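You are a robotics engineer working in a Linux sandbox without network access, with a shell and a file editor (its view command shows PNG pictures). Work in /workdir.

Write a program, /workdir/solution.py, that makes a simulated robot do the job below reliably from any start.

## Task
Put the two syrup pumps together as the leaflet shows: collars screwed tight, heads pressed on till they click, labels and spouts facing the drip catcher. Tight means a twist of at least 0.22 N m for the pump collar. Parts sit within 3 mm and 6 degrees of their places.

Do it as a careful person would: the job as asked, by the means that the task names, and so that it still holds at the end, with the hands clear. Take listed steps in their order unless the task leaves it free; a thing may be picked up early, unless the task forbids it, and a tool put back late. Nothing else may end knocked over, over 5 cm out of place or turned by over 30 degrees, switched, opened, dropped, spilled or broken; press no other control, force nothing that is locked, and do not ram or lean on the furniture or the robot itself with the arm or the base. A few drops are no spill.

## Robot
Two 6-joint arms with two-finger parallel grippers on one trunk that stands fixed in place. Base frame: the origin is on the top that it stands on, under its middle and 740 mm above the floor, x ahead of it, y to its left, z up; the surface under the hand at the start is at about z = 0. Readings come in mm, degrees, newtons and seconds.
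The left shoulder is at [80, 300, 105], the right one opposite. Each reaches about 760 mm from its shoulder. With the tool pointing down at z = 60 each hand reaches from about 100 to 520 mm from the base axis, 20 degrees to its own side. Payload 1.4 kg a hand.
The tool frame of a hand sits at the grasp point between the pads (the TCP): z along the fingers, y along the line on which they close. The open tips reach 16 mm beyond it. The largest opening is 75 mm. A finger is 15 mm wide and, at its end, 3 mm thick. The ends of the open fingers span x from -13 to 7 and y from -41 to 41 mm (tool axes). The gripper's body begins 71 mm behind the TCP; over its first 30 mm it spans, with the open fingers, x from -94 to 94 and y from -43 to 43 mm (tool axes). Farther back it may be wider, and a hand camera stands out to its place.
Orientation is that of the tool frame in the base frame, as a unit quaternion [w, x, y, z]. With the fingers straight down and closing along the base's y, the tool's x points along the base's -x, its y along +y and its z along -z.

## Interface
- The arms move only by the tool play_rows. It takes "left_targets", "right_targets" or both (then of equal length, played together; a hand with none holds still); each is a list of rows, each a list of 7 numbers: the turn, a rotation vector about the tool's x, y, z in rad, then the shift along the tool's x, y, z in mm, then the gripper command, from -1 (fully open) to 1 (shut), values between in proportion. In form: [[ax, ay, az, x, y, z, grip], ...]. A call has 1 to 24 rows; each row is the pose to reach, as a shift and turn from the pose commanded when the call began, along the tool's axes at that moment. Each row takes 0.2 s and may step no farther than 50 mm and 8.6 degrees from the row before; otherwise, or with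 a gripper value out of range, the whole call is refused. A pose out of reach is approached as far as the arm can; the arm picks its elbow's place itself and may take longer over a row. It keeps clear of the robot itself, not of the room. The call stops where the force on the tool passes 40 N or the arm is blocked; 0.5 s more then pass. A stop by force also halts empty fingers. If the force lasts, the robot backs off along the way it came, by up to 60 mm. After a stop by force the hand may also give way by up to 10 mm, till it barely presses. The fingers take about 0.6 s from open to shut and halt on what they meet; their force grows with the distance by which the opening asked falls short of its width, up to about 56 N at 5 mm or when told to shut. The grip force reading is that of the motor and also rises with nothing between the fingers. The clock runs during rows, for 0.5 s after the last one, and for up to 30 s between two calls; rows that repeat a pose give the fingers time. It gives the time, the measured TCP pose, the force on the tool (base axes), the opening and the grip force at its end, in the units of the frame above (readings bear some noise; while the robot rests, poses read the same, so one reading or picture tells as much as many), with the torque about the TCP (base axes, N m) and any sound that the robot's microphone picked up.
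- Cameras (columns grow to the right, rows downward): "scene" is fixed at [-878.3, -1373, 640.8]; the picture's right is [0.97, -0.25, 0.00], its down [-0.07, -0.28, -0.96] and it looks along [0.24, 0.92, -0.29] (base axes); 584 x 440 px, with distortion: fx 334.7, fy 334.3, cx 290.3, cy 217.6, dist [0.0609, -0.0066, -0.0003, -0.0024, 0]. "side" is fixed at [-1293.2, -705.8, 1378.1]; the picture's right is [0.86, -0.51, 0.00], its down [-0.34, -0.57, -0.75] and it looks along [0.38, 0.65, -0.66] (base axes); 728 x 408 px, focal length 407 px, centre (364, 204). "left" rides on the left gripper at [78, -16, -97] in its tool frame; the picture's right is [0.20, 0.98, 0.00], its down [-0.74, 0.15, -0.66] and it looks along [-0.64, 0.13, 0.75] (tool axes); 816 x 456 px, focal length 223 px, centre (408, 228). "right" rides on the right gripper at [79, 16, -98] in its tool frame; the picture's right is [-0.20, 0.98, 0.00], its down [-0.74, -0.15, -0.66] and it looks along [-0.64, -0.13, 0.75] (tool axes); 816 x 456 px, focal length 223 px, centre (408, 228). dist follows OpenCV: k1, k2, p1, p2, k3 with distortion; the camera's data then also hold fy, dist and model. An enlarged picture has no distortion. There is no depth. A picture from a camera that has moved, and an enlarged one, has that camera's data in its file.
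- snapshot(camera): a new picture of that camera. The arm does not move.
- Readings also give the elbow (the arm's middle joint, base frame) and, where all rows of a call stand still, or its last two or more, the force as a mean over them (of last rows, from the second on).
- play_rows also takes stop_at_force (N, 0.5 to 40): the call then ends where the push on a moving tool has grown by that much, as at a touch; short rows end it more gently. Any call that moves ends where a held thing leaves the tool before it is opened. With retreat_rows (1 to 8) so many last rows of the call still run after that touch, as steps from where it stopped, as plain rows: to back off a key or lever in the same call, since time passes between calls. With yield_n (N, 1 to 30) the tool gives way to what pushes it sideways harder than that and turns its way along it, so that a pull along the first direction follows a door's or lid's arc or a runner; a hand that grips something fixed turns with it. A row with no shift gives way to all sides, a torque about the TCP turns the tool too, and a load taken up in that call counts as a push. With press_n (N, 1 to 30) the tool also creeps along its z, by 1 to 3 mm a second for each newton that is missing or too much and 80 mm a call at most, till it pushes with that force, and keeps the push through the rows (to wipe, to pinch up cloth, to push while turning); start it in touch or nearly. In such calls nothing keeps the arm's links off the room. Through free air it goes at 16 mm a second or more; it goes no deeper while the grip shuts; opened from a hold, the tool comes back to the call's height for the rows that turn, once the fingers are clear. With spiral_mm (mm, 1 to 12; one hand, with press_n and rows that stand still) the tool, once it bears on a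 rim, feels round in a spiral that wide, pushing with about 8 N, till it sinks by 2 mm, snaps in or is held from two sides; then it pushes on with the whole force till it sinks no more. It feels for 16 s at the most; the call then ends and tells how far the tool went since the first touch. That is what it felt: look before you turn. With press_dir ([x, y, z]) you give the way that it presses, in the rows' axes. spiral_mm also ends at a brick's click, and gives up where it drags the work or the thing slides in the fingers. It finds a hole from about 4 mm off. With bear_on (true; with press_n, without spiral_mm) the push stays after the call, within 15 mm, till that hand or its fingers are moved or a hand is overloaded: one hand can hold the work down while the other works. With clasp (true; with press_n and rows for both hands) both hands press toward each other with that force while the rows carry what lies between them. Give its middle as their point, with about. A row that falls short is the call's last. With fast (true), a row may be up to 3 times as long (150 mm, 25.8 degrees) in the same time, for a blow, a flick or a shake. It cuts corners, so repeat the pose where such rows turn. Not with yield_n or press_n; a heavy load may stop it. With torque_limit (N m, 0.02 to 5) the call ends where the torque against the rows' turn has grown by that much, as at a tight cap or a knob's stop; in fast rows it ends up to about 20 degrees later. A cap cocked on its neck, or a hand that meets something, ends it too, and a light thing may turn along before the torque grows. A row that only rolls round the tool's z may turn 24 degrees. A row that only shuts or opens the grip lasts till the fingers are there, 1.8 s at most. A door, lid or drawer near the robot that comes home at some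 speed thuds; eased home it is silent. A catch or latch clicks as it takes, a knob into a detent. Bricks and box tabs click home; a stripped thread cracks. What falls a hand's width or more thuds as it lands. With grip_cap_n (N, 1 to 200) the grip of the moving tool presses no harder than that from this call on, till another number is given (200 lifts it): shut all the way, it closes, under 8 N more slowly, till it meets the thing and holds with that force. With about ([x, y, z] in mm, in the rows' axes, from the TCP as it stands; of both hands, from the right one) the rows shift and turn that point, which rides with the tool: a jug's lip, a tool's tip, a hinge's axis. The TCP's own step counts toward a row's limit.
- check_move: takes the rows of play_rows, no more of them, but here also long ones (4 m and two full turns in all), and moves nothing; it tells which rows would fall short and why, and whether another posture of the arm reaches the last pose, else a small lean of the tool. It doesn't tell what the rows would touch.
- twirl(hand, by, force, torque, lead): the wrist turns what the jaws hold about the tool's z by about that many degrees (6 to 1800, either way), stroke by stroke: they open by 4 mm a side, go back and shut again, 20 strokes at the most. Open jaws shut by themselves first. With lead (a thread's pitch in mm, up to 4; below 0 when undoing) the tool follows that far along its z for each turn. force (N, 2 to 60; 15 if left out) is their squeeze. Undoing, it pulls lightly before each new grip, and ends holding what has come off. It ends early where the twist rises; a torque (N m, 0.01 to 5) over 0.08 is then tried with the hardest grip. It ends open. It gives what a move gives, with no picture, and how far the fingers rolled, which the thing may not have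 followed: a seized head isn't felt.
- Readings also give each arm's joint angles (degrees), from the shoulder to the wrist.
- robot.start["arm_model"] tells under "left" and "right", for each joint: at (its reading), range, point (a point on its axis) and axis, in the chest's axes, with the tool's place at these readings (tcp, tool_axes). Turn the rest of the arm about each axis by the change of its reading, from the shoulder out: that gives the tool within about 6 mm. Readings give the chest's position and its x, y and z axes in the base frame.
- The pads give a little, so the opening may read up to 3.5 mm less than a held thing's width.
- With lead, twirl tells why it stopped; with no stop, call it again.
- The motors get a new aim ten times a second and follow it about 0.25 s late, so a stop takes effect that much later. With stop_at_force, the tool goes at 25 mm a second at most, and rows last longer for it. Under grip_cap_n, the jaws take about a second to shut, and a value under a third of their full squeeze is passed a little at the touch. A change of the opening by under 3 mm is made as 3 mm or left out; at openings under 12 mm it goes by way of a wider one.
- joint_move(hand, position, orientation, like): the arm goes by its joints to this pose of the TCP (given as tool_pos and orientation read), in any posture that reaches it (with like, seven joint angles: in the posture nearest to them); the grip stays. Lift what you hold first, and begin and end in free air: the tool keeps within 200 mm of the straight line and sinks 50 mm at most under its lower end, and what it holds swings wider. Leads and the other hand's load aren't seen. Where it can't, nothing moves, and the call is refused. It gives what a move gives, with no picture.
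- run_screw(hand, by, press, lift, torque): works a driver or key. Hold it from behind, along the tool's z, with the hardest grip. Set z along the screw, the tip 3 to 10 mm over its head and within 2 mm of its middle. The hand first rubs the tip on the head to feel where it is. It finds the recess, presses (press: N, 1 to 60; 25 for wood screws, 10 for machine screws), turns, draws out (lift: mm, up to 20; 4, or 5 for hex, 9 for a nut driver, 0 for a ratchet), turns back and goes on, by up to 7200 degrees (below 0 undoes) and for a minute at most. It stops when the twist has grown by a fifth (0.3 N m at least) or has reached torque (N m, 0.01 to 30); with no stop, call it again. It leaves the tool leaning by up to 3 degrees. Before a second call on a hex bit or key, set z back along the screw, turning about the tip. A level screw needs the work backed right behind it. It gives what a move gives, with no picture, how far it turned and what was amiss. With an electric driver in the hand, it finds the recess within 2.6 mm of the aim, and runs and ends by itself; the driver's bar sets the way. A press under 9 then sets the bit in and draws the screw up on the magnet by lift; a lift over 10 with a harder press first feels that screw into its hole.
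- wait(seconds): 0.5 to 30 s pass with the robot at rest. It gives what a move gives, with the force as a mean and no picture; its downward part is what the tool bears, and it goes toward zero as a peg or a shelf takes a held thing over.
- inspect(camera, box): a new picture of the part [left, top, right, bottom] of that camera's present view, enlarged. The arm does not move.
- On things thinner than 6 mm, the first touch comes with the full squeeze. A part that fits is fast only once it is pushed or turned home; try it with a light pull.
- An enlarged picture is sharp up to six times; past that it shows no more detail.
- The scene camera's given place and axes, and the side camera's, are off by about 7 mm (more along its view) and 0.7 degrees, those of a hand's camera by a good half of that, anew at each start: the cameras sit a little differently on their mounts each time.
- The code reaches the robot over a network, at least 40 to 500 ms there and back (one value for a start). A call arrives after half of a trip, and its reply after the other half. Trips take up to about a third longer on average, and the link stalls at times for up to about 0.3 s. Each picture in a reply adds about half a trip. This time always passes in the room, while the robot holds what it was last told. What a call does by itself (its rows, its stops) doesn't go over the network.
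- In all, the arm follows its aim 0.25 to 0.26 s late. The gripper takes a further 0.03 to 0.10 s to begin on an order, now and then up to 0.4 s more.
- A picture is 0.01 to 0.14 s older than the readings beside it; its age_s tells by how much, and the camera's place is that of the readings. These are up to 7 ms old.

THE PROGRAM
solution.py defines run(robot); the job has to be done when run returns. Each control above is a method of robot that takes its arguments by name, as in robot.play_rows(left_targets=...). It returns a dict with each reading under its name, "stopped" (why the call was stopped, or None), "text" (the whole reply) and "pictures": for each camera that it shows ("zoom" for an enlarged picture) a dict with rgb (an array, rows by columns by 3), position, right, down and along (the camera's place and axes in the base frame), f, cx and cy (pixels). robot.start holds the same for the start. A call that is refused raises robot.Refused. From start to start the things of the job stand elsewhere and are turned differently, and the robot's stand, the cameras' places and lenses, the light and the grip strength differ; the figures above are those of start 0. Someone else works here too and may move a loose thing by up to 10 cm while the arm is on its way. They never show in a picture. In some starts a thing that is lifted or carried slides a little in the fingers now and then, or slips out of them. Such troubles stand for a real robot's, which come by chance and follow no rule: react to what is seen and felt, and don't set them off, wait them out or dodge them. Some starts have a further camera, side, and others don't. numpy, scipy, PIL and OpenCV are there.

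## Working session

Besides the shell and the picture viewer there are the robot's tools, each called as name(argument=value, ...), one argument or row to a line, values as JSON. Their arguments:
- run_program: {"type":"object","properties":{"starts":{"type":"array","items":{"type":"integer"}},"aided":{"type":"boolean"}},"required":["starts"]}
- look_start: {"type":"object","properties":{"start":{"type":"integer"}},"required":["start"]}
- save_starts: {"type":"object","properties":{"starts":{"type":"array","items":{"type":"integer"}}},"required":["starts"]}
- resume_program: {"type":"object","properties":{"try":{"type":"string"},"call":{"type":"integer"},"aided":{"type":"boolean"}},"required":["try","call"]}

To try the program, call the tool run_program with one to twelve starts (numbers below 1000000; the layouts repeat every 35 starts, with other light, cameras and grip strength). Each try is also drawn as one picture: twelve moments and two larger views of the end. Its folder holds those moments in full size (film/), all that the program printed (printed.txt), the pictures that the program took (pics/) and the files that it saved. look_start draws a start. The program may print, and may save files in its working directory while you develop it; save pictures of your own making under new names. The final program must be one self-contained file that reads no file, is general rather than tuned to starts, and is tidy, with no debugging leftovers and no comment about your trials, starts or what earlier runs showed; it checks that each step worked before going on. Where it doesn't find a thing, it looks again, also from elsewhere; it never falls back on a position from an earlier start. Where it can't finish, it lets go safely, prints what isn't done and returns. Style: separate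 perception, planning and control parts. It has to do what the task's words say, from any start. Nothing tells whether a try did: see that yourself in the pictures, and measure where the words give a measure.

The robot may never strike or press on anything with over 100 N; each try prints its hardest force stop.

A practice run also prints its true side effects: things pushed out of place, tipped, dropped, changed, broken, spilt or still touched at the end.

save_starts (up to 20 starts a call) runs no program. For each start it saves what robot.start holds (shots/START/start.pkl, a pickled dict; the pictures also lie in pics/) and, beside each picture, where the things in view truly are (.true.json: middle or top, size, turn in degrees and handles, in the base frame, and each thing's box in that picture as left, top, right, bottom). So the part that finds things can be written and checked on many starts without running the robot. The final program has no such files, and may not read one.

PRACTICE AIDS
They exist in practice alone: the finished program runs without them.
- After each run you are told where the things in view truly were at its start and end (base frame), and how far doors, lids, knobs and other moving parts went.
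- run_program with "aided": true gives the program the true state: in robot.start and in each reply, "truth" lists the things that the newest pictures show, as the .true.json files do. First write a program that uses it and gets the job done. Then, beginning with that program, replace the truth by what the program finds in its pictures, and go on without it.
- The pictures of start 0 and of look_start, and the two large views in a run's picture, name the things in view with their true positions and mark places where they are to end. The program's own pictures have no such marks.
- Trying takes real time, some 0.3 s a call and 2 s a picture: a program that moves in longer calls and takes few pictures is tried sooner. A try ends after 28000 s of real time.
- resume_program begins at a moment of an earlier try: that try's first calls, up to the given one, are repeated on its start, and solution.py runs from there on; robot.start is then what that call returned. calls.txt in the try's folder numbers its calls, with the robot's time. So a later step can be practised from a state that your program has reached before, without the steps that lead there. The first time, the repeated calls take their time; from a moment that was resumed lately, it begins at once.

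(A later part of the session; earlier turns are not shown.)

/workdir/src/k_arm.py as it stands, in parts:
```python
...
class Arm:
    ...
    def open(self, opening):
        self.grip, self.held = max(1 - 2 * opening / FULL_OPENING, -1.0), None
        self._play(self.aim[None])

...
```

```bash
cd /workdir && for s in 35 45 44; do echo "=== $s"; grep -n -A9 "SETBACK" runs/018_start$s/notes.txt | grep -v "^--" | cut -c1-170 | head -50; done
```

```text
=== 35
148:232 t397 SETBACK the left arm was held up: a pose was out of reach   ~~~~~~~~~^^^^^^
149-  File "solution.py", line 1888, in line
150-    self.through(blend(self.tool, tool, np.linspace(0, 1, 7)[1:]), step)
151-    ~~~~~~~~~~~~^^^^^^^^^^^^^^^^^^^^^^^^^^^^^^^^^^^^^^^^^^^^^^^^^^^^^^^^
152-  File "solution.py", line 1885, in through
153-    self._trace(self._postures(tools) + self.lead + leaning, step, rest=2)
154-    ~~~~~~~~~~~^^^^^^^^^^^^^^^^^^^^^^^^^^^^^^^^^^^^^^^^^^^^^^^^^^^^^^^^^^^
155-  File "solution.py", line 1869, in _trace
156-    self._play(part)
157-    ~~~~~~~~~~^^^^^^
646:891 t1322 SETBACK the right arm was held up: a pose was out of reach~~~~~~^^^^^^^^^^^
647-  File "solution.py", line 1888, in line
648-    self.through(blend(self.tool, tool, np.linspace(0, 1, 7)[1:]), step)
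649-    ~~~~~~~~~~~~^^^^^^^^^^^^^^^^^^^^^^^^^^^^^^^^^^^^^^^^^^^^^^^^^^^^^^^^
650-  File "solution.py", line 1885, in through
651-    self._trace(self._postures(tools) + self.lead + leaning, step, rest=2)
652-    ~~~~~~~~~~~^^^^^^^^^^^^^^^^^^^^^^^^^^^^^^^^^^^^^^^^^^^^^^^^^^^^^^^^^^^
653-  File "solution.py", line 1869, in _trace
654-    self._play(part)
655-    ~~~~~~~~~~^^^^^^
664:901 t1344 SETBACK the left arm was held up: a pose was out of reach~~~~~~~^^^^^^^^^^^
665-  File "solution.py", line 1888, in line
666-    self.through(blend(self.tool, tool, np.linspace(0, 1, 7)[1:]), step)
667-    ~~~~~~~~~~~~^^^^^^^^^^^^^^^^^^^^^^^^^^^^^^^^^^^^^^^^^^^^^^^^^^^^^^^^
668-  File "solution.py", line 1885, in through
669-    self._trace(self._postures(tools) + self.lead + leaning, step, rest=2)
670-    ~~~~~~~~~~~^^^^^^^^^^^^^^^^^^^^^^^^^^^^^^^^^^^^^^^^^^^^^^^^^^^^^^^^^^^
671-  File "solution.py", line 1869, in _trace
672-    self._play(part)
673-    ~~~~~~~~~~^^^^^^
681:907 t1358 SETBACK the left arm was held up: a pose was out of reach   ~~~~~~~~~^^^^^^
682-  File "solution.py", line 1888, in line
683-    self.through(blend(self.tool, tool, np.linspace(0, 1, 7)[1:]), step)
684-    ~~~~~~~~~~~~^^^^^^^^^^^^^^^^^^^^^^^^^^^^^^^^^^^^^^^^^^^^^^^^^^^^^^^^
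685-  File "solution.py", line 1885, in through
686-    self._trace(self._postures(tools) + self.lead + leaning, step, rest=2)
687-    ~~~~~~~~~~~^^^^^^^^^^^^^^^^^^^^^^^^^^^^^^^^^^^^^^^^^^^^^^^^^^^^^^^^^^^
688-  File "solution.py", line 1869, in _trace
689-    self._play(part)
690-    ~~~~~~~~~~^^^^^^
698:913 t1370 SETBACK the left arm was held up: a pose was out of reach   ~~~~~~~~~^^^^^^
699-  File "solution.py", line 1888, in line
700-    self.through(blend(self.tool, tool, np.linspace(0, 1, 7)[1:]), step)
701-    ~~~~~~~~~~~~^^^^^^^^^^^^^^^^^^^^^^^^^^^^^^^^^^^^^^^^^^^^^^^^^^^^^^^^
702-  File "solution.py", line 1885, in through
703-    self._trace(self._postures(tools) + self.lead + leaning, step, rest=2)
704-    ~~~~~~~~~~~^^^^^^^^^^^^^^^^^^^^^^^^^^^^^^^^^^^^^^^^^^^^^^^^^^^^^^^^^^^
705-  File "solution.py", line 1869, in _trace
706-    self._play(part)
707-    ~~~~~~~~~~^^^^^^
=== 45
776:1094 t1594 SETBACK the left arm was held up: a pose was out of reach   ~~~~~~~~~^^^^^^
777-  File "solution.py", line 1888, in line
778-    self.through(blend(self.tool, tool, np.linspace(0, 1, 7)[1:]), step)
779-    ~~~~~~~~~~~~^^^^^^^^^^^^^^^^^^^^^^^^^^^^^^^^^^^^^^^^^^^^^^^^^^^^^^^^
780-  File "solution.py", line 1885, in through
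781-    self._trace(self._postures(tools) + self.lead + leaning, step, rest=2)
782-    ~~~~~~~~~~~^^^^^^^^^^^^^^^^^^^^^^^^^^^^^^^^^^^^^^^^^^^^^^^^^^^^^^^^^^^
783-  File "solution.py", line 1869, in _trace
784-    self._play(part)
785-    ~~~~~~~~~~^^^^^^
793:1098 t1601 SETBACK the left arm was held up: a pose was out of reach   ~~~~~~~~~^^^^^^
794-  File "solution.py", line 1888, in line
795-    self.through(blend(self.tool, tool, np.linspace(0, 1, 7)[1:]), step)
796-    ~~~~~~~~~~~~^^^^^^^^^^^^^^^^^^^^^^^^^^^^^^^^^^^^^^^^^^^^^^^^^^^^^^^^
797-  File "solution.py", line 1885, in through
798-    self._trace(self._postures(tools) + self.lead + leaning, step, rest=2)
799-    ~~~~~~~~~~~^^^^^^^^^^^^^^^^^^^^^^^^^^^^^^^^^^^^^^^^^^^^^^^^^^^^^^^^^^^
800-  File "solution.py", line 1869, in _trace
801-    self._play(part)
802-    ~~~~~~~~~~^^^^^^
810:1102 t1607 SETBACK the left arm was held up: a pose was out of reach   ~~~~~~~~~^^^^^^
811-  File "solution.py", line 1888, in line
812-    self.through(blend(self.tool, tool, np.linspace(0, 1, 7)[1:]), step)
813-    ~~~~~~~~~~~~^^^^^^^^^^^^^^^^^^^^^^^^^^^^^^^^^^^^^^^^^^^^^^^^^^^^^^^^
814-  File "solution.py", line 1885, in through
815-    self._trace(self._postures(tools) + self.lead + leaning, step, rest=2)
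816-    ~~~~~~~~~~~^^^^^^^^^^^^^^^^^^^^^^^^^^^^^^^^^^^^^^^^^^^^^^^^^^^^^^^^^^^
817-  File "solution.py", line 1869, in _trace
818-    self._play(part)
819-    ~~~~~~~~~~^^^^^^
827:1106 t1614 SETBACK the left arm was held up: a pose was out of reach   ~~~~~~~~~^^^^^^
828-  File "solution.py", line 1888, in line
829-    self.through(blend(self.tool, tool, np.linspace(0, 1, 7)[1:]), step)
830-    ~~~~~~~~~~~~^^^^^^^^^^^^^^^^^^^^^^^^^^^^^^^^^^^^^^^^^^^^^^^^^^^^^^^^
831-  File "solution.py", line 1885, in through
832-    self._trace(self._postures(tools) + self.lead + leaning, step, rest=2)
833-    ~~~~~~~~~~~^^^^^^^^^^^^^^^^^^^^^^^^^^^^^^^^^^^^^^^^^^^^^^^^^^^^^^^^^^^
834-  File "solution.py", line 1869, in _trace
835-    self._play(part)
836-    ~~~~~~~~~~^^^^^^
844:1111 t1622 SETBACK the left arm was held up: a pose was out of reach   ~~~~~~~~~^^^^^^
845-  File "solution.py", line 1888, in line
846-    self.through(blend(self.tool, tool, np.linspace(0, 1, 7)[1:]), step)
847-    ~~~~~~~~~~~~^^^^^^^^^^^^^^^^^^^^^^^^^^^^^^^^^^^^^^^^^^^^^^^^^^^^^^^^
848-  File "solution.py", line 1885, in through
849-    self._trace(self._postures(tools) + self.lead + leaning, step, rest=2)
850-    ~~~~~~~~~~~^^^^^^^^^^^^^^^^^^^^^^^^^^^^^^^^^^^^^^^^^^^^^^^^^^^^^^^^^^^
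851-  File "solution.py", line 1869, in _trace
852-    self._play(part)
853-    ~~~~~~~~~~^^^^^^
=== 44
330:458 t844 SETBACK the right arm was held up: a pose was out of reach~~~~~~^^^^^^^^^^^
331-  File "solution.py", line 1888, in line
332-    self.through(blend(self.tool, tool, np.linspace(0, 1, 7)[1:]), step)
333-    ~~~~~~~~~~~~^^^^^^^^^^^^^^^^^^^^^^^^^^^^^^^^^^^^^^^^^^^^^^^^^^^^^^^^
334-  File "solution.py", line 1885, in through
335-    self._trace(self._postures(tools) + self.lead + leaning, step, rest=2)
336-    ~~~~~~~~~~~^^^^^^^^^^^^^^^^^^^^^^^^^^^^^^^^^^^^^^^^^^^^^^^^^^^^^^^^^^^
337-  File "solution.py", line 1869, in _trace
338-    self._play(part)
339-    ~~~~~~~~~~^^^^^^
```

```bash
cd /workdir && cat src/g_paths.py src/h_grasps.py
```

```text
# ======================================================================================
# Planning: clearance and paths
# ======================================================================================

CRUISE_HEIGHT, CARRY_HEIGHT, PATH_MARGIN = 155.0, 20.0, 18.0
JOINT_WEIGHTS = np.array([1.0, 1.0, 1.0, 0.6, 0.5, 0.4])


@lru_cache(maxsize=None)
def hand_points(opening):
    """Points that cover the hand, in the tool frame, and the room to leave around each."""
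    fingers = np.vstack([apply(body.pose, FINGER.solids[0].surface(9.0)) for body in finger_bodies(np.eye(4), opening)])
    tips = np.vstack([apply(body.pose, FINGER.solids[0].surface(4.0)) for body in finger_bodies(np.eye(4), opening)])
    points = np.vstack([tips[tips[:, 2] > -2], fingers[fingers[:, 2] <= -2], PALM.surface[::4], HAND_CAMERA.surface[::6]])
    return points, np.clip(-points[:, 2] / 20 - 1, 0, 5)


@dataclass
class Space:
    """Where one arm may move, with its jaws at some opening and perhaps a load (posed in the tool frame)."""
    model: ArmModel
    obstacles: list
    opening: float
    load: Body = None
    floor: float = 0.0
    keep_level: bool = False

    def postures(self, tools):
        """Joint readings for the tool poses; NaN where the arm can't take them with some reserve."""
        joints = self.model.motor_angles(tools)
        return np.where((joint_margin(joints) > 1.5)[..., None] & (joints[..., 2:3] > 24), joints, np.nan)

    @cached_property
    def _points(self):
        """Points that cover the hand with its load, in the tool frame, and the room to leave around each."""
        points, room = hand_points(round(self.opening))
        carried = apply(self.load.pose, self.load.shape.surface[::3]) if self.load else np.zeros((0, 3))
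        return np.vstack([points, carried]), np.concatenate([room, np.zeros(len(carried))])

    def _parts(self, joints):
        """The hand with its load, and the links, each as points per posture and the room they need."""
        points, room = self._points
        tools, pivots = self.model.tool(joints), arm_frames(self.model.hand, joints)[0]
        links = [(pivots[:, k] + (pivots[:, k + 1] - pivots[:, k]) * share, LINK_RADII[k - 1])
                 for k, shares in ((1, (0.6, 0.8, 1.0)), (2, (0.2, 0.4, 0.6, 0.8)), (3, (0, 0.5, 1))) for share in shares]
        return [(points @ tools[:, :3, :3].transpose(0, 2, 1) + tools[:, None, :3, 3], room),
                (np.stack([link[0] for link in links], 1), np.array([link[1] for link in links]))]

    def _own_clearance(self, joints):
        """How far the hand and its load keep from their own upper arm, and the wrist from the arm's first axis."""
        pivots, _, tools = arm_frames(self.model.hand, joints)
        foot, shoulder, elbow, _, wrist, _ = np.moveaxis(pivots[:, :, None], 1, 0)
        points = self._points[0][(self._points[0][:, 0] < 20) | (self._points[0][:, 2] > -80)][::3]
        points = np.vstack([points, (87, -16 * SIDE[self.model.hand], -114)])
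        offsets, way = points @ tools[:, :3, :3].transpose(0, 2, 1) + tools[:, None, :3, 3] - shoulder, unit(elbow - shoulder)
        along = np.clip((offsets * way).sum(-1, keepdims=True), 0, UPPER_ARM)
        return np.minimum(norm(offsets - along * way).min(1) - 60, ((wrist - foot) * unit(shoulder - foot)).sum((1, 2)) - 40)

    def survey(self, joints, enough=25.0):
        """For postures (N, 6): the least distance to anything, up to enough, and the lowest height."""
        parts = self._parts(joints)
        lowest = np.min([(points[..., 2] - room).min(1) for points, room in parts], 0)
        least = np.minimum(np.minimum(lowest - self.floor, enough), self._own_clearance(joints))
        for points, room in parts:
            low, high = points.min(1) - room.max() - enough, points.max(1) + room.max() + enough
            for body in self.obstacles:
                body_low, body_high = body.bounds
                rows = np.flatnonzero(((low < body_high) & (high > body_low)).all(1))
                reach = (room + enough)[:, None]
                row, column = np.nonzero(((points[rows] > body_low - reach) & (points[rows] < body_high + reach)).all(-1))
                if len(row):
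                    np.minimum.at(least, rows[row], body.distance(points[rows[row], column]) - room[column])
        return least, lowest

    def clearance(self, joints, enough=25.0):
        """Least distance to anything for postures of any batch shape; -99 where there is no posture."""
        valid = np.isfinite(joints).all(-1)
        least = np.full(valid.shape, -99.0)
        if valid.any():
            least[valid] = self.survey(joints[valid], enough)[0]
        return least

    def _levelled(self, joints, level_tool):
        """The postures changed so that the load is as upright as at the given tool pose."""
        tools = self.model.tool(joints)
        leaning = tools[:, :3, :3] @ level_tool[2, :3]
        righting = Rotation.from_rotvec(unit(np.cross(leaning, UP)) * np.arccos(np.clip(leaning[:, 2:], -1, 1)))
        return self.model.motor_angles(pose(righting.as_matrix() @ tools[:, :3, :3], tools[:, :3, 3]))

    def _leg(self, start, end):
        """Postures on the direct way between two."""
        path = np.linspace(start, end, int(np.abs((end - start) * JOINT_WEIGHTS).max() / 2.2) + 3)
        if self.keep_level:
            path[1:-1] = self._levelled(path[1:-1], self.model.tool(start))
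        return path

    def _stops(self, start, goal, count):
        """Postures to pass through: straight up and back from both ends, and scattered above the way between."""
        share = np.clip(RANDOM.uniform(-0.2, 1.2, (count, 1)), 0, 1)
        stops = start + (goal - start) * share + RANDOM.normal(size=(count, 6)) * RANDOM.uniform(0, 30, (count, 1))
        stops[:, 1] -= RANDOM.uniform(0, 45, count)
        if self.keep_level:
            stops = self._levelled(stops, self.model.tool(start))
        exits = [moved(tool @ shift(z=-back * way), (0, 0, up * way)) for tool in self.model.tool(np.array([start, goal]))
                 for back, up in ((0, 1), (0.6, 0.6), (1, 0)) for way in (30, 70, 120, 180)]
        stops = np.vstack([self.model.motor_angles(np.array(exits)), stops])
        return stops[(joint_margin(stops) > 3) & (stops[:, 2] > 20)]

    def _rule(self, ends, margin, height):
        """A test for postures that keep the margin and the height, as far as the way's two ends allow."""
        places, (end_least, end_lowest) = self.model.tool(ends)[:, :3, 3], self.survey(ends)

        def allowed(joints):
            least, lowest = self.survey(joints)
            gone = norm(self.model.tool(joints)[:, None, :3, 3] - places)
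            return ((least >= np.minimum((end_least - 1.5 + 0.12 * gone).min(1), margin))
                    & (lowest >= np.minimum((end_lowest - 30 + 0.6 * gone).min(1), height)))
        return allowed

    def _search(self, stops, allowed):
        """A short path of allowed legs from the first stop to the second, or None."""
        @lru_cache(maxsize=None)
        def passable(first, second):
            leg = self._leg(stops[first], stops[second])
            return joint_margin(leg[1:-1]).min() > 0.5 and np.abs(np.diff(leg, axis=0)).max() < 12 and allowed(leg).all()

        lengths = norm((stops[:, None] - stops) * JOINT_WEIGHTS)
        lengths += lengths ** 2 / 40 + 2
        for _ in range(60):
            onward, chain = dijkstra(lengths, indices=1, return_predecessors=True)[1], [0]
            while chain[-1] > 1 or len(chain) == 1:
                chain.append(onward[chain[-1]])
            if chain[-1] < 0:
                return None
            blocked = [leg for leg in zip(chain, chain[1:]) if not passable(*leg)]
            for first, second in blocked:
                lengths[first, second] = lengths[second, first] = 0
            if not blocked:
                path = [stops[0]]
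                while len(chain) > 1:
                    skip = next(k for k in range(len(chain) - 1, 0, -1) if passable(chain[0], chain[k]))
                    path, chain = [*path, *self._leg(stops[chain[0]], stops[chain[skip]])[1:]], chain[skip:]
        return None

    def route(self, start, goal):
        """Postures that lead clear of everything from start to goal, or None."""
        ends = np.array([start, goal])
        heights = (CARRY_HEIGHT, CARRY_HEIGHT) if self.load else (CRUISE_HEIGHT, 60.0)
        for margin, height, count in zip((PATH_MARGIN, PATH_MARGIN, 8.0), (*heights, 0.0), (120, 300, 900)):
            allowed, stops = self._rule(ends, margin, height), self._stops(start, goal, count)
            path = self._search(ends, allowed)
            if path is None:
                path = self._search(np.vstack([ends, stops[allowed(stops)]]), allowed)
            if path is not None:
                return path
        return None
# ======================================================================================
# Planning: grasps, ways to a part's place, and places to look from
# ======================================================================================

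PAD = np.array([-3.0, 0.0, 8.0])
SPARE_OPENING, APPROACH, LIFT, REGRASP_COST = 16.0, 55.0, 25.0, 3.0
ALL_ROUND, ALL_TILTS = range(0, 360, 15), range(-180, 180, 10)


@dataclass(frozen=True)
class Hold:
    """A place on a part where the pads may close, in the part's frame.

    The pads' middle is at least at height, and the fingertips reach down to lowest at most. The hand
    comes from any of the turns about the part's z, tilted from that axis by any of the tilts.
    """
    width: float
    height: float
    lowest: float
    turns: tuple = ALL_ROUND
    tilts: tuple = ALL_TILTS
    offsets: tuple = (0,)
    cost: float = 0.0
    for_fitting: bool = True


JAR_HOLDS = [Hold(56, 98, 0, (0, 90, 180, 270), range(-30, 100, 10)),
             Hold(32.2, 0, 121, tilts=range(-30, 100, 10), cost=1.2),
             Hold(56, 72, 0, (0, 90, 180, 270), range(40, 140, 10), cost=0.3, for_fitting=False)]
HOLDS = {
    "catcher": [Hold(53.2, 8, 3.5, (0, 180), range(-30, 50, 10), (-40, -20, 0, 20, 40))],
    "brown jar": JAR_HOLDS,
    "honey jar": JAR_HOLDS,
    "barrel": [Hold(32.4, 119.5, 0, tilts=range(-180, 180, 5), offsets=(0, -4)),
               *(Hold(22, height, 0, offsets=(0, -4), cost=1.0, for_fitting=False) for height in (68, 80, 95))],
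    "spring": [Hold(14, 0, 14, offsets=(0, -4, -8))],
    "plunger": [Hold(8, 0, 50, offsets=(0, -4, -8))],
    "collar": [Hold(42, 16, 10)],
    "head": [Hold(28, 20, 11, range(0, 360, 10))],
}


@dataclass(frozen=True, eq=False)
class Grasp:
    """A tool pose in a part's frame. Grasps of one family differ only by the part's symmetry."""
    pose: np.ndarray
    hold: Hold
    family: int = 0
    cost: float = 0.0


def grasp_pose(height, azimuth, tilt, offset=0.0):
    """The tool pose that puts the pads' middle on a point of a part's x-z plane."""
    return pose(turn(2, azimuth)) @ shift(offset, 0, height) @ pose(turn(1, -np.asarray(tilt)) @ TOOL_DOWN) @ shift(*-PAD)


def tip_depth(tilt):
    """How far the fingertips reach below the pads' middle."""
    return 10 * abs(np.sin(np.radians(tilt))) + 8 * np.cos(np.radians(tilt))


def symmetry(kind):
    """The turn about its z after which a part serves alike; 0 if any turn will do."""
    return 360 if kind in JARS else LOOKS[kind].period


def alike_grasps(kind, grasp):
    return [replace(grasp, pose=pose(turn(2, angle)) @ grasp.pose) for angle in np.arange(0, 360, symmetry(kind) or 7.5)]


@lru_cache(maxsize=None)
def grasps_of(kind):
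    """All grasps of a kind in which the hand touches the part with its pads alone."""
    period, families, grasps = symmetry(kind), {}, []
    for hold in HOLDS[kind]:
        shut, room = hand_points(round(hold.width + 1))
        wide = hand_points(round(hold.width + SPARE_OPENING))[0]
        points = np.vstack([shut] + [wide - (0, 0, back) for back in (0, 12, 24)])
        for azimuth, tilt, offset in itertools.product(hold.turns, hold.tilts, hold.offsets):
            frame = grasp_pose(max(hold.height, hold.lowest + tip_depth(tilt)), azimuth, tilt, offset)
            if (SHAPES[kind].distance(apply(frame, points)) - np.tile(room, 4) * (points[:, 2] < -70)).min() > -0.3:
                family = families.setdefault((hold, tilt, offset, period and azimuth % period), len(families))
                grasps.append(Grasp(frame, hold, family, hold.cost + abs(offset) / 60))
    return grasps


@dataclass
class Place:
    """Where a part is to rest.

    It is brought down from rise above that and let go at drop above it, by jaws that open by spare.
    """
    pose: np.ndarray
    drop: float = 0.0
    rise: float = LIFT
    final: bool = False
    spare: float = SPARE_OPENING


@dataclass
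class Move:
    """One carrying of a part: with which hand and grasp, and to which place."""
    hand: str
    grasp: Grasp
    place: Place


def lift_to_free(scene, thing):
    """How far a thing has to be lifted straight up to be out of whatever it is in."""
    for lift in np.arange(LIFT, 180, 10):
        lifted = Body(thing.shape, moved(thing.pose, UP * (lift - 8)))
        if all(max(overlap(lifted, other), overlap(other, lifted)) < 0.5 for other in scene.others(thing)):
            break
    return lift


def posture_cost(hand, joints):
    """How unwelcome postures are: near a joint's end, stretched, in the wrist's dead point or loose at the shoulder."""
    slack = 1 - ramp(np.abs(gravity_torques(hand, np.nan_to_num(joints))[..., 1]), 0.6, 1.5)
    return (3 * (1 - ramp(joint_margin(joints), 2, 14)) ** 2 + 2 * (1 - ramp(joints[..., 2], 24, 50)) ** 2
            + 3 * ramp(np.abs(joints[..., 4] - 90), 50, 88) ** 2 + 0.5 * slack)


def crowding_cost(space, joints):
    """How unwelcome postures (N, stations, 6) are for their nearness to things and to the table."""
    least, lowest = (values.reshape(joints.shape[:2]).min(1) for values in space.survey(joints.reshape(-1, 6), 12.0))
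    cost = 4 * (1 - ramp(least, 0, 12)) ** 2 + 2 * (1 - ramp(lowest, 1, 4)) ** 2
    return np.where((least > 0.8) & (lowest > 1.0), cost, np.inf)


def station_costs(space, stations):
    """How unwelcome sequences (N, stations) of tool poses are; infinite where one can't be followed."""
    joints, costs = space.postures(stations), np.full(len(stations), np.inf)
    smooth = np.abs(joints - joints[:, :1]).max((1, 2)) < 50
    if smooth.any():
        costs[smooth] = posture_cost(space.model.hand, joints[smooth]).max(1) + crowding_cost(space, joints[smooth])
    return costs


def dislike(hand, grasps, shunned):
    """For grasp poses: an added cost for being like those of some moves that went wrong."""
    gaps = [norm(difference(grasps, move.grasp.pose)) for move in shunned if move.hand == hand]
    return sum(4 * np.exp(-(gap / 30) ** 2) for gap in gaps)


def hidden_from(eyes, point, occluders):
    """Which eyes can't see a point."""
    probes = point + (eyes[:, None] - point) * np.linspace(0.1, 1, 24)[:, None]
    near = [other for other in occluders if norm(other.middle - point) < other.shape.radius + 300]
    return np.any([np.zeros(len(eyes), bool)] + [other.distance(probes).min(1) < 1 for other in near], 0)


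class Planner:
    """Chooses how to bring one thing to its place, by way of free spots on the table if need be."""

    def __init__(self, scene, models, thing, grasps=None):
        self.scene, self.models, self.thing = scene, models, thing
        self.grasps, self.obstacles = grasps or grasps_of(thing.kind), scene.obstacles(thing)
        self.frames = np.array([grasp.pose for grasp in self.grasps])
        self.families = np.array([grasp.family for grasp in self.grasps])
        self.widths = np.array([grasp.hold.width for grasp in self.grasps])

    def costs(self, place, hand):
        """For each grasp: the cost of gripping, or letting go of, the thing at a place."""
        tools = moved(place.pose @ self.frames, (0, 0, place.drop))
        stations = np.stack([tools, tools @ shift(z=-APPROACH / 2), tools @ shift(z=-APPROACH),
                             moved(tools, (0, 0, place.rise - place.drop))], 1)
        usable = (np.abs(tools[:, 2, 1]) < 0.27) & (tools[:, 2, 2] < 0.3) & (joint_margin(joint_angles(hand, tools)) > -3)
        usable &= [grasp.hold.for_fitting or not place.final for grasp in self.grasps]
        costs = np.full(len(tools), np.inf)
        for width in np.unique(self.widths[usable]):
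            space = Space(self.models[hand], self.obstacles, width + place.spare, floor=-99.0)
            index = np.flatnonzero(usable & (self.widths == width))
            costs[index] = station_costs(space, stations[index])
        index = np.flatnonzero(np.isfinite(costs))
        if not place.final:
            eyes = (stations[index, 2] @ CAMERA_MOUNT[hand])[:, :3, 3]
            occluders = [other for other in self.scene.others(self.thing) if other.kind != "drainer"]
            costs[index] += 2.0 * hidden_from(eyes, apply(place.pose, self.thing.shape.middle), occluders)
        return costs + 3 * np.abs(tools[:, 2, 1]) + 0.4 * (1 + tools[:, 2, 2])

    def _options(self, place, shunned=()):
        """For each hand and family: the least cost at a place, and the grasp that has it."""
        least = np.full((2, self.families.max() + 1), np.inf)
        which = np.zeros(least.shape, int)
        for row, hand in enumerate(HANDS):
            costs = self.costs(place, hand) + [grasp.cost / 2 for grasp in self.grasps] + dislike(hand, self.frames, shunned)
            for index in np.argsort(-costs):
                least[row, self.families[index]], which[row, self.families[index]] = costs[index], index
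        return least, which

    def free_spots(self, turning):
        """Resting places for the thing with room around them, in no order."""
        kind, (low, high) = self.thing.kind, self.scene.extent
        for _ in range(3000):
            tilt = RANDOM.choice(LOOKS[kind].tilts) if turning else LOOKS[kind].tilts[0]
            body = Body(self.thing.shape, resting(kind, tilt, *RANDOM.uniform(low, high), RANDOM.uniform(0, 360)))
            if all(other.distance(body.points[::4]).min() > 24 for other in self.obstacles
                   if norm(other.middle - body.middle) < other.shape.radius + body.shape.radius + 24):
                yield Place(body.pose)

    def best_tool(self, place, hand):
        """Of the planner's grasps, the tool pose that suits a place best, or None."""
        costs = self.costs(place, hand)
        return place.pose @ self.frames[np.argmin(costs)] if np.isfinite(costs).any() else None

    def _move(self, start, end, place):
        total = start[0] + end[0]
        row, family = np.unravel_index(np.argmin(total), total.shape)
        taken, left = self.grasps[start[1][row, family]], self.grasps[end[1][row, family]]
        return total.min(), Move(HANDS[row], taken, replace(place, pose=place.pose @ left.pose @ inverse(taken.pose)))

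    def _start(self, lift):
        sunk = min(self.thing.points[:, 2].min(), 0.0)
        return Place(moved(self.thing.pose, UP * -sunk), rise=lift)

    def nudge(self, goal, shunned):
        """The best move that shifts the thing to a nearby pose without lifting it, or None."""
        end = Place(goal, rise=0.0, final=True)
        cost, move = self._move(self._options(self._start(0.0), shunned), self._options(end), end)
        return move if np.isfinite(cost) else None

    def next_move(self, goal, shunned):
        """The first move of the cheapest way to the goal, or None. The like of shunned moves is avoided.

        A jar whose label hasn't been seen is first stood on a free spot.
        """
        start, end = self._options(self._start(lift_to_free(self.scene, self.thing)), shunned), self._options(goal)
        if not (np.isfinite(start[0]).any() and np.isfinite(end[0]).any()):
            return None
        is_jar, stops = self.thing.kind in JARS, []
        best = (np.inf, None) if is_jar and not self.thing.label_known else self._move(start, end, goal)
        for count, spot in enumerate(self.free_spots(self.thing.is_tumbled and not is_jar)):
            if best[0] < start[0].min() + end[0].min() + REGRASP_COST + count / 12 or count > 150:
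                break
            options = self._options(spot)
            (before, move), after = self._move(start, options, spot), (options[0] + end[0]).min()
            before += norm((spot.pose - self.thing.pose)[:2, 3]) / 500
            ways = [(before + after + REGRASP_COST, move)]
            for other_before, other_move, other_options, other_after in stops:
                between = (options[0] + other_options[0]).min() + 2 * REGRASP_COST
                ways += [(before + between + other_after, move), (other_before + between + after, other_move)]
            best = min([best] + ways, key=lambda way: way[0])
            stops.append((before, move, options, after))
        return best[1] if np.isfinite(best[0]) else None

    def can_carry(self, move, in_the_way):
        """Whether there is a way from where the thing rests to the place of a move."""
        space = Space(self.models[move.hand], self.obstacles + in_the_way, move.grasp.hold.width,
                      Body(self.thing.shape, inverse(move.grasp.pose)), keep_level=self.thing.is_standing_jar)
        ends = np.array([moved(self.thing.pose, UP * lift_to_free(self.scene, self.thing)),
                         moved(move.place.pose, UP * move.place.rise)])
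        joints = space.model.motor_angles(ends @ move.grasp.pose)
        return np.isfinite(joints).all() and space.route(*joints) is not None


def best_stroke(models, obstacles, collar, shunned):
    """For turning a collar clockwise: a move with the first grasp, and the angle that it can sweep from there."""
    hold, azimuths, options = HOLDS["collar"][0], np.arange(0, 360, 6), []
    for hand, tilt in itertools.product(HANDS, range(-20, 80, 10)):
        grasps = grasp_pose(max(hold.height, hold.lowest + tip_depth(tilt)), azimuths, tilt)
        tools = collar.pose @ grasps
        space = Space(models[hand], obstacles, hold.width + SPARE_OPENING)
        costs = station_costs(space, np.stack([tools, tools @ shift(z=-APPROACH)], 1)) + dislike(hand, grasps, shunned)
        joints = space.postures(tools)
        for first in np.flatnonzero(np.isfinite(costs)):
            for count in range(3, 24):
                swept = (first - np.arange(count + 1)) % len(azimuths)
                if not np.abs(np.diff(joints[swept], axis=0)).max() < 20:
                    break
                options.append((costs[swept].max() + 40 / count, hand, grasps[first], 6.0 * count))
    cost, hand, grasp, angle = min(options, key=lambda option: option[0], default=(np.inf, None, None, None))
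    return (Move(hand, Grasp(grasp, hold), Place(collar.pose)), angle) if np.isfinite(cost) else None


def best_shove(scene, models, thing, start, length):
    """For pushing a thing along the y of a frame with the shut fingertips: the hand and its first tool pose."""
    tools = np.array([start @ grasp_pose(tip_depth(tilt), azimuth, tilt)
                      for azimuth in ALL_ROUND for tilt in range(-30, 70, 10)])
    before = np.stack([tools, tools @ shift(z=-APPROACH), moved(tools, (0, 0, LIFT))], 1)
    pushing = np.stack([tools, moved(tools, start[:3, 1] * length)], 1)
    costs = np.array([station_costs(Space(models[hand], scene.obstacles(), 0.0), before)
                      + station_costs(Space(models[hand], scene.obstacles(thing), 0.0), pushing) for hand in HANDS])
    costs += 0.8 * (1 + tools[:, 2, 2]) + 2 * (1 - np.abs(tools[:, :3, 1] @ start[:3, 1]))
    row, index = np.unravel_index(np.argmin(costs), costs.shape)
    return (HANDS[row], tools[index]) if np.isfinite(costs[row, index]) else None


def viewpoints(space, start, point, occluders, facing=None, distance=200.0, elevations=(20, 70)):
    """Postures from which the camera shows a point, the most convenient first.

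    facing is a level direction from the point toward the camera, if that matters.
    """
    count, hand = 1500, space.model.hand
    azimuth = RANDOM.uniform(0, 360, count) if facing is None else (
        np.degrees(np.arctan2(facing[1], facing[0])) + RANDOM.uniform(-60, 60, count))
    sight = (turn(2, azimuth) @ turn(1, -90 - RANDOM.uniform(*elevations, count)) @ turn(2, RANDOM.uniform(0, 360, count)))
    off_middle = turn(1, RANDOM.uniform(-25, 25, count)) @ turn(0, -RANDOM.uniform(14, 26, count))
    cameras = pose(sight @ off_middle, point - sight[..., 2] * distance * RANDOM.uniform(0.85, 1.3, (count, 1)))
    joints = space.postures(cameras @ inverse(space.model.mount()))
    keep = np.flatnonzero(np.isfinite(joints).all(1))
    keep = keep[~hidden_from(cameras[keep, :3, 3], point, occluders)]
    keep = keep[space.clearance(joints[keep]) > 20]
    costs = posture_cost(hand, joints[keep]) + np.abs(joints[keep] - start).max(1) / 80
    if facing is not None:
        costs += 4 * (1 + unit(sight[keep, :2, 2]) @ facing[:2])
    return [(costs[k], joints[keep[k]]) for k in np.argsort(costs)[:6]]
```

```bash
cd /workdir && cat calls.py; python3 - <<'P'
import pickle,numpy as np
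np.set_printoptions(precision=1,suppress=True,linewidth=170)
for run,ns in (('018_start35',[232,891,901,907]),('018_start45',[1094,1098]),('018_start44',[458])):
    L=pickle.load(open(f'runs/{run}/log.pkl','rb'))
    for n,name,kw,d in L:
        if n in ns:
            h='left' if 'left_targets' in kw else 'right'
            print(run,n,name,len(kw[h+'_targets']),np.array(kw[h+'_targets'][-1]))
            print('  ',d['text'][:330].replace('\n',' | '))
            print('  ',d[h+'_tool_pos'],d[h+'_joint angles'], L[n-1][3][h+'_tool_pos'] if h+'_tool_pos' in L[n-1][3] else None)
P
```

```text
# calls.py run a b : per call: commanded step (base axes), reading step, force
exec(open('dev.py').read());np.set_printoptions(precision=1)
L=pickle.load(open(f'runs/{sys.argv[1]}/log.pkl','rb'));rd=lambda r,h:pose(unquat(r[h+'_orientation']),r[h+'_tool_pos'])
cmd={h:rd(L[0][3],h) for h in HANDS};R=[tuple(map(int,a.split('-'))) for a in sys.argv[2:]];last=dict(cmd)
for n,name,kw,r in L[1:]:
    for h in HANDS:
        if h+'_targets' in kw:
            row=np.array(kw[h+'_targets'][-1]);c0=cmd[h];cmd[h]=cmd[h]@small_motion(np.r_[np.degrees(row[:3]),row[3:6]]);T=rd(r,h)
            if any(a<=n<=b for a,b in R):
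                lag=difference(cmd[h],T)
                print(n,h[0],len(kw[h+'_targets']),'cmd',difference(cmd[h],c0)[3:],'got',difference(T,last[h])[3:],'lag',lag[3:],'%.1f'%norm(lag[:3]),'F',np.array(r[h+'_wrist_force']),'Tz %.2f'%r[h+'_wrist_torque'][2],'o',r[h+'_opening'],(r['stopped'] or '')[:60],'|'.join(l for l in r['text'].split('\n') if not l.startswith(('left_','right_','chest','time','left j','right j')))[:200])
            last[h]=T
            if r['stopped']: cmd[h]=T
018_start35 232 play_rows 5 [ 0.   0.   0.   2.9  2.  26.3 -0.3]
   time: 397.4 | left_tool_pos: [107.1, 174.2, 63.8] | left_orientation: [-0.153, 0.981, 0.001, -0.121] | left_wrist_force: [1.0, 0.0, 0.3] | left_wrist_torque: [0.02, 0.03, 0.0] | left_opening: 48.1 | left_finger_force: 0.2 | left_joint angles: [76.1, -11.9, 0.0, 130.9, 81.7, 80.9, -105.5] | left_elbow: [51.9, 333.1, 363.0] | left hand out of reach
   [107.1, 174.2, 63.8] [76.1, -11.9, 0.0, 130.9, 81.7, 80.9, -105.5] None
018_start35 891 play_rows 6 [ 0.   0.  -0.   0.2 -2.  27.1 -0.5]
   time: 1322.3 | left_tool_pos: [228.9, 500.5, 455.7] | left_orientation: [0.566, -0.328, 0.707, 0.267] | left_wrist_force: [1.3, -0.3, -0.4] | left_wrist_torque: [-0.02, 0.06, 0.03] | left_opening: 58.4 | left_finger_force: 0.2 | left_joint angles: [-49.3, -27.3, 0.0, 74.2, 55.6, 90.9, -0.2] | left_elbow: [-6.0, 223.2, 339.9] | right_tool_pos: [17
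   [17.4, 153.2, 57.7] [76.7, 37.3, 0.0, 87.9, 48.9, 47.1, 89.1] None
018_start35 901 play_rows 6 [-0.   0.  -0.  -2.5  0.9 27.5 -0.5]
   time: 1343.7 | left_tool_pos: [50.2, 145.7, 57.7] | left_orientation: [-0.383, -0.038, 0.923, -0.003] | left_wrist_force: [1.4, 0.5, 0.1] | left_wrist_torque: [0.0, -0.02, -0.05] | left_opening: 58.4 | left_finger_force: 0.1 | left_joint angles: [46.4, 6.1, 0.0, 137.5, 69.6, 57.7, 41.2] | left_elbow: [93.0, 264.9, 367.7] | left hand out of reach,
   [50.2, 145.7, 57.7] [46.4, 6.1, 0.0, 137.5, 69.6, 57.7, 41.2] None
018_start35 907 play_rows 5 [-0.   0.  -0.  -1.9  3.5 25.2 -0.5]
   time: 1358.2 | left_tool_pos: [21.0, 169.6, 75.1] | left_orientation: [0.046, 0.916, -0.221, 0.331] | left_wrist_force: [-1.4, 0.6, 0.6] | left_wrist_torque: [0.02, -0.02, 0.06] | left_opening: 58.4 | left_finger_force: 0.0 | left_joint angles: [155.6, -4.1, 0.0, 138.1, 75.4, 116.9, -44.4] | left_elbow: [58.9, 298.9, 368.1] | left hand out of rea
   [21.0, 169.6, 75.1] [155.6, -4.1, 0.0, 138.1, 75.4, 116.9, -44.4] None
018_start45 1094 play_rows 5 [ 0.  -0.  -0.   0.1  0.6 28.6 -0.2]
   time: 1594.2 | left_tool_pos: [118.4, 397.6, 74.6] | left_orientation: [-0.138, -0.642, 0.747, -0.106] | left_wrist_force: [0.2, 0.7, 0.9] | left_wrist_torque: [-0.03, 0.0, -0.02] | left_opening: 44.9 | left_finger_force: 0.0 | left_joint angles: [-68.6, -5.3, 0.0, 128.2, 77.0, 86.8, 12.2] | left_elbow: [57.9, 296.0, 368.1] | left hand out of rea
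   [118.4, 397.6, 74.6] [-68.6, -5.3, 0.0, 128.2, 77.0, 86.8, 12.2] None
018_start45 1098 play_rows 5 [ 0.  -0.  -0.  -0.4  0.1 27.3 -0.2]
   time: 1601.2 | left_tool_pos: [114.1, 397.4, 76.8] | left_orientation: [0.133, 0.705, -0.687, 0.118] | left_wrist_force: [-0.2, 0.3, 0.8] | left_wrist_torque: [-0.01, 0.03, 0.0] | left_opening: 44.9 | left_finger_force: 0.0 | left_joint angles: [-74.2, -6.4, 0.0, 128.8, 77.6, 85.5, 16.5] | left_elbow: [56.9, 290.9, 366.9] | left hand out of reach
   [114.1, 397.4, 76.8] [-74.2, -6.4, 0.0, 128.8, 77.6, 85.5, 16.5] None
018_start44 458 play_rows 6 [-0.  -0.   0.   0.8  1.4 27.5  0.2]
   time: 844.0 | left_tool_pos: [228.2, 499.6, 455.7] | left_orientation: [0.57, -0.328, 0.705, 0.266] | left_wrist_force: [0.1, 0.7, -1.8] | left_wrist_torque: [0.0, -0.03, -0.02] | left_opening: 49.0 | left_finger_force: 0.1 | left_joint angles: [-49.9, -28.0, 0.0, 75.1, 54.9, 90.0, 0.0] | left_elbow: [-7.1, 220.9, 338.1] | right_tool_pos: [93.1, 
   [93.1, 175.6, 44.7] [78.0, 28.2, 0.0, 93.8, 28.5, 55.5, -49.0] None
```

```bash
cd /workdir && cat src/a_geometry.py
```

```text
"""Assembles the two syrup pumps of the leaflet with a two-armed robot.

Parts of this file:
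  geometry     poses, arm kinematics and the shapes of the parts
  perception   self-calibration, finding the parts, measuring their poses
  planning     clearance checks, paths, grasps and ways to bring a part to its place
  control      arm motions and the skills that pick, fit, screw and press
  job          the steps of the leaflet in their order, each one checked

Lengths are in mm, angles in degrees, forces in N. A pose is a 4 x 4 matrix in the base frame.
"""
import itertools
from contextlib import suppress
from dataclasses import dataclass, field, replace
from functools import cached_property, lru_cache, partial

import cv2
import numpy as np
from scipy import ndimage
from scipy.sparse.csgraph import dijkstra
from scipy.spatial.transform import Rotation

# ======================================================================================
# Geometry: poses and kinematics
# ======================================================================================

HANDS = ("left", "right")
SIDE = {"left": 1, "right": -1}
OTHER = {"left": "right", "right": "left"}
UP = np.array([0.0, 0.0, 1.0])
TOOL_DOWN = np.diag([-1.0, 1.0, -1.0])
JOINT_LOW = np.array([-148.0, -88.0, 2.0, -88.0, 2.0, -118.0])
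JOINT_HIGH = np.array([173.0, 118.0, 175.0, 88.0, 178.0, 118.0])
SHOULDER_OFFSET, UPPER_ARM, FOREARM, WRIST_DROP = 20.0, 264.0, (245.0, 60.0), 74.0
WRIST_TO_TCP = np.array([-44.0, 0.0, -166.3])
JOINT_STIFFNESS = np.array([1.4, 1.4, 1.4, 0.175, 0.175, 0.175])
JOINT_STICKING = np.array([0.25, 0.4, 0.5, 0.55, 0.3, 0.25])
FULL_OPENING = 75.0


def turn(axis, degrees):
    """Rotation matrices about the x (0), y (1) or z (2) axis."""
    angle = np.radians(np.asarray(degrees, float))
    i, j = (axis + 1) % 3, (axis + 2) % 3
    rotation = np.zeros(angle.shape + (3, 3))
    rotation[..., axis, axis] = 1.0
    rotation[..., i, i] = rotation[..., j, j] = np.cos(angle)
    rotation[..., j, i] = np.sin(angle)
    rotation[..., i, j] = -np.sin(angle)
    return rotation


def pose(rotation=np.eye(3), position=(0.0, 0.0, 0.0)):
    rotation, position = np.asarray(rotation, float), np.asarray(position, float)
    result = np.zeros(np.broadcast_shapes(rotation.shape[:-2], position.shape[:-1]) + (4, 4))
    result[..., :3, :3], result[..., :3, 3], result[..., 3, 3] = rotation, position, 1.0
    return result


def shift(x=0.0, y=0.0, z=0.0):
    return pose(position=(x, y, z))


def upright(x, y, z=0.0, yaw=0.0):
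    return pose(turn(2, yaw), (x, y, z))


def inverse(frame):
    back = np.swapaxes(frame[..., :3, :3], -1, -2)
    return pose(back, -np.einsum("...ij,...j->...i", back, frame[..., :3, 3]))


def apply(frame, points):
    """Points given in a frame, expressed in that frame's parent."""
    return np.asarray(points, float) @ frame[:3, :3].T + frame[:3, 3]


def moved(frame, offset):
    """The frame shifted along the base axes."""
    return pose(frame[..., :3, :3], frame[..., :3, 3] + np.asarray(offset, float))


def spun(frame, centre, degrees):
    """The frame turned about the vertical through a point."""
    return shift(*centre) @ pose(turn(2, degrees)) @ shift(*-np.asarray(centre)) @ frame


def small_motion(vector):
    """The pose given by a rotation vector in degrees and a shift."""
    return pose(Rotation.from_rotvec(vector[..., :3], degrees=True).as_matrix(), vector[..., 3:])


def rotation_vector(rotation):
    return Rotation.from_matrix(rotation).as_rotvec(degrees=True)


def difference(a, b):
    """Turn and shift from pose b to pose a, along the base axes."""
    return np.concatenate([rotation_vector(a[..., :3, :3] @ np.swapaxes(b[..., :3, :3], -1, -2)),
                           a[..., :3, 3] - b[..., :3, 3]], -1)


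def blend(a, b, share):
    """Poses on the straight way from a to b."""
    step = np.multiply.outer(share, difference(b, a))
    return pose(small_motion(step)[..., :3, :3] @ a[:3, :3], a[:3, 3] + step[..., 3:])


def norm(vectors):
    return np.linalg.norm(vectors, axis=-1)


def unit(vectors):
    return vectors / np.maximum(norm(vectors), 1e-12)[..., None]


def wrap(degrees, period=360.0):
    return (degrees + period / 2) % period - period / 2


def yaw_of(frame):
    return float(np.degrees(np.arctan2(frame[1, 0], frame[0, 0])))


def lean_of(frame):
    """Angle between the frame's z and the vertical."""
    return float(np.degrees(np.arccos(np.clip(frame[2, 2], -1.0, 1.0))))


def plumb(frame):
    """The frame with its z made vertical."""
    return upright(*frame[:3, 3], yaw_of(frame))


def arm_base(hand):
    return np.array([60.0, 300.0 * SIDE[hand], 105.0])


def arm_frames(hand, joints):
    """For joint angles (..., 6): a point on each joint's axis, the axes, and the tool pose."""
    q, side = np.moveaxis(np.asarray(joints, float), -1, 0), SIDE[hand]
    swing = turn(2, -side * q[0])
    upper = swing @ turn(1, q[1])
    fore = upper @ turn(1, q[2] - 90)
    wrist = fore @ turn(1, q[3] - 90)
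    palm = wrist @ turn(0, side * (q[4] - 90))
    tool = palm @ turn(2, side * q[5])
    shoulder = arm_base(hand) + swing[..., 0] * SHOULDER_OFFSET
    elbow = shoulder + upper[..., 2] * UPPER_ARM
    bend = elbow + fore[..., 0] * FOREARM[0] + fore[..., 2] * FOREARM[1]
    centre = bend - wrist[..., 2] * WRIST_DROP
    points = np.stack([shoulder - swing[..., 0] * SHOULDER_OFFSET, shoulder, elbow, bend, centre, centre], -2)
    axes = np.stack([-side * swing[..., 2], swing[..., 1], swing[..., 1], swing[..., 1],
                     side * wrist[..., 0], side * palm[..., 2]], -2)
    return points, axes, pose(tool @ TOOL_DOWN, centre + tool @ WRIST_TO_TCP)


def tool_pose(hand, joints):
    return arm_frames(hand, joints)[2]


def joint_angles(hand, tool):
    """Joint angles (..., 6) that give the tool poses; NaN where the arm is too short."""
    side, rotation = SIDE[hand], tool[..., :3, :3] @ TOOL_DOWN
    centre = tool[..., :3, 3] - rotation @ WRIST_TO_TCP - arm_base(hand)
    swing = np.degrees(np.arctan2(centre[..., 1], centre[..., 0]))
    local = turn(2, -swing) @ rotation
    pitch = np.arctan2(local[..., 0, 2], local[..., 2, 2])
    sideways = np.degrees(np.arcsin(np.clip(-local[..., 1, 2], -1.0, 1.0)))
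    roll = np.degrees(np.arctan2(local[..., 1, 0], local[..., 1, 1]))
    out = np.hypot(centre[..., 0], centre[..., 1]) - SHOULDER_OFFSET + WRIST_DROP * np.sin(pitch)
    high = centre[..., 2] + WRIST_DROP * np.cos(pitch)
    forearm = np.hypot(*FOREARM)
    cosine = (out ** 2 + high ** 2 - UPPER_ARM ** 2 - forearm ** 2) / (2 * UPPER_ARM * forearm)
    fold = np.arccos(np.where(np.abs(cosine) <= 1, cosine, np.nan))
    shoulder = np.degrees(np.arctan2(out, high)
                          - np.arctan2(forearm * np.sin(fold), UPPER_ARM + forearm * np.cos(fold)))
    elbow = np.degrees(fold + np.arctan2(FOREARM[1], FOREARM[0]))
    return np.stack([-side * swing, shoulder, elbow, np.degrees(pitch) + 180 - shoulder - elbow,
                     90 + side * sideways, side * roll], -1)


def joint_margin(joints):
    """Degrees left to the nearest end of a joint's range; negative when out of reach."""
    return np.nan_to_num(np.minimum(joints - JOINT_LOW, JOINT_HIGH - joints).min(-1), nan=-99.0)


def levers(hand, joints, point):
    """The matrix that turns a force and a torque (N m) at a point of the tool into joint torques."""
    points, axes, tool = arm_frames(hand, joints)
    return np.hstack([np.cross(axes, apply(tool, point) - points) / 1000, axes])


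def gravity_torques(hand, joints):
    """Torque (N m) that the arm's own weight puts on each joint."""
    points, axes, tool = arm_frames(hand, joints)
    centres = [(points[..., k, :] + points[..., k + 1, :]) / 2 for k in (1, 2, 3, 4)]
    centres.append(points[..., 5, :] + tool[..., :3, :3] @ (15.0, 0.0, 60.0))
    torques = np.zeros(np.shape(joints))
    for link, (centre, mass) in enumerate(zip(centres, (1.2, 1.0, 0.45, 0.35, 0.7)), start=1):
        moment = np.cross(centre[..., None, :] - points, -UP * mass * 9.81e-3)
        torques += (moment * axes).sum(-1) * (np.arange(6) <= link)
    return torques
```

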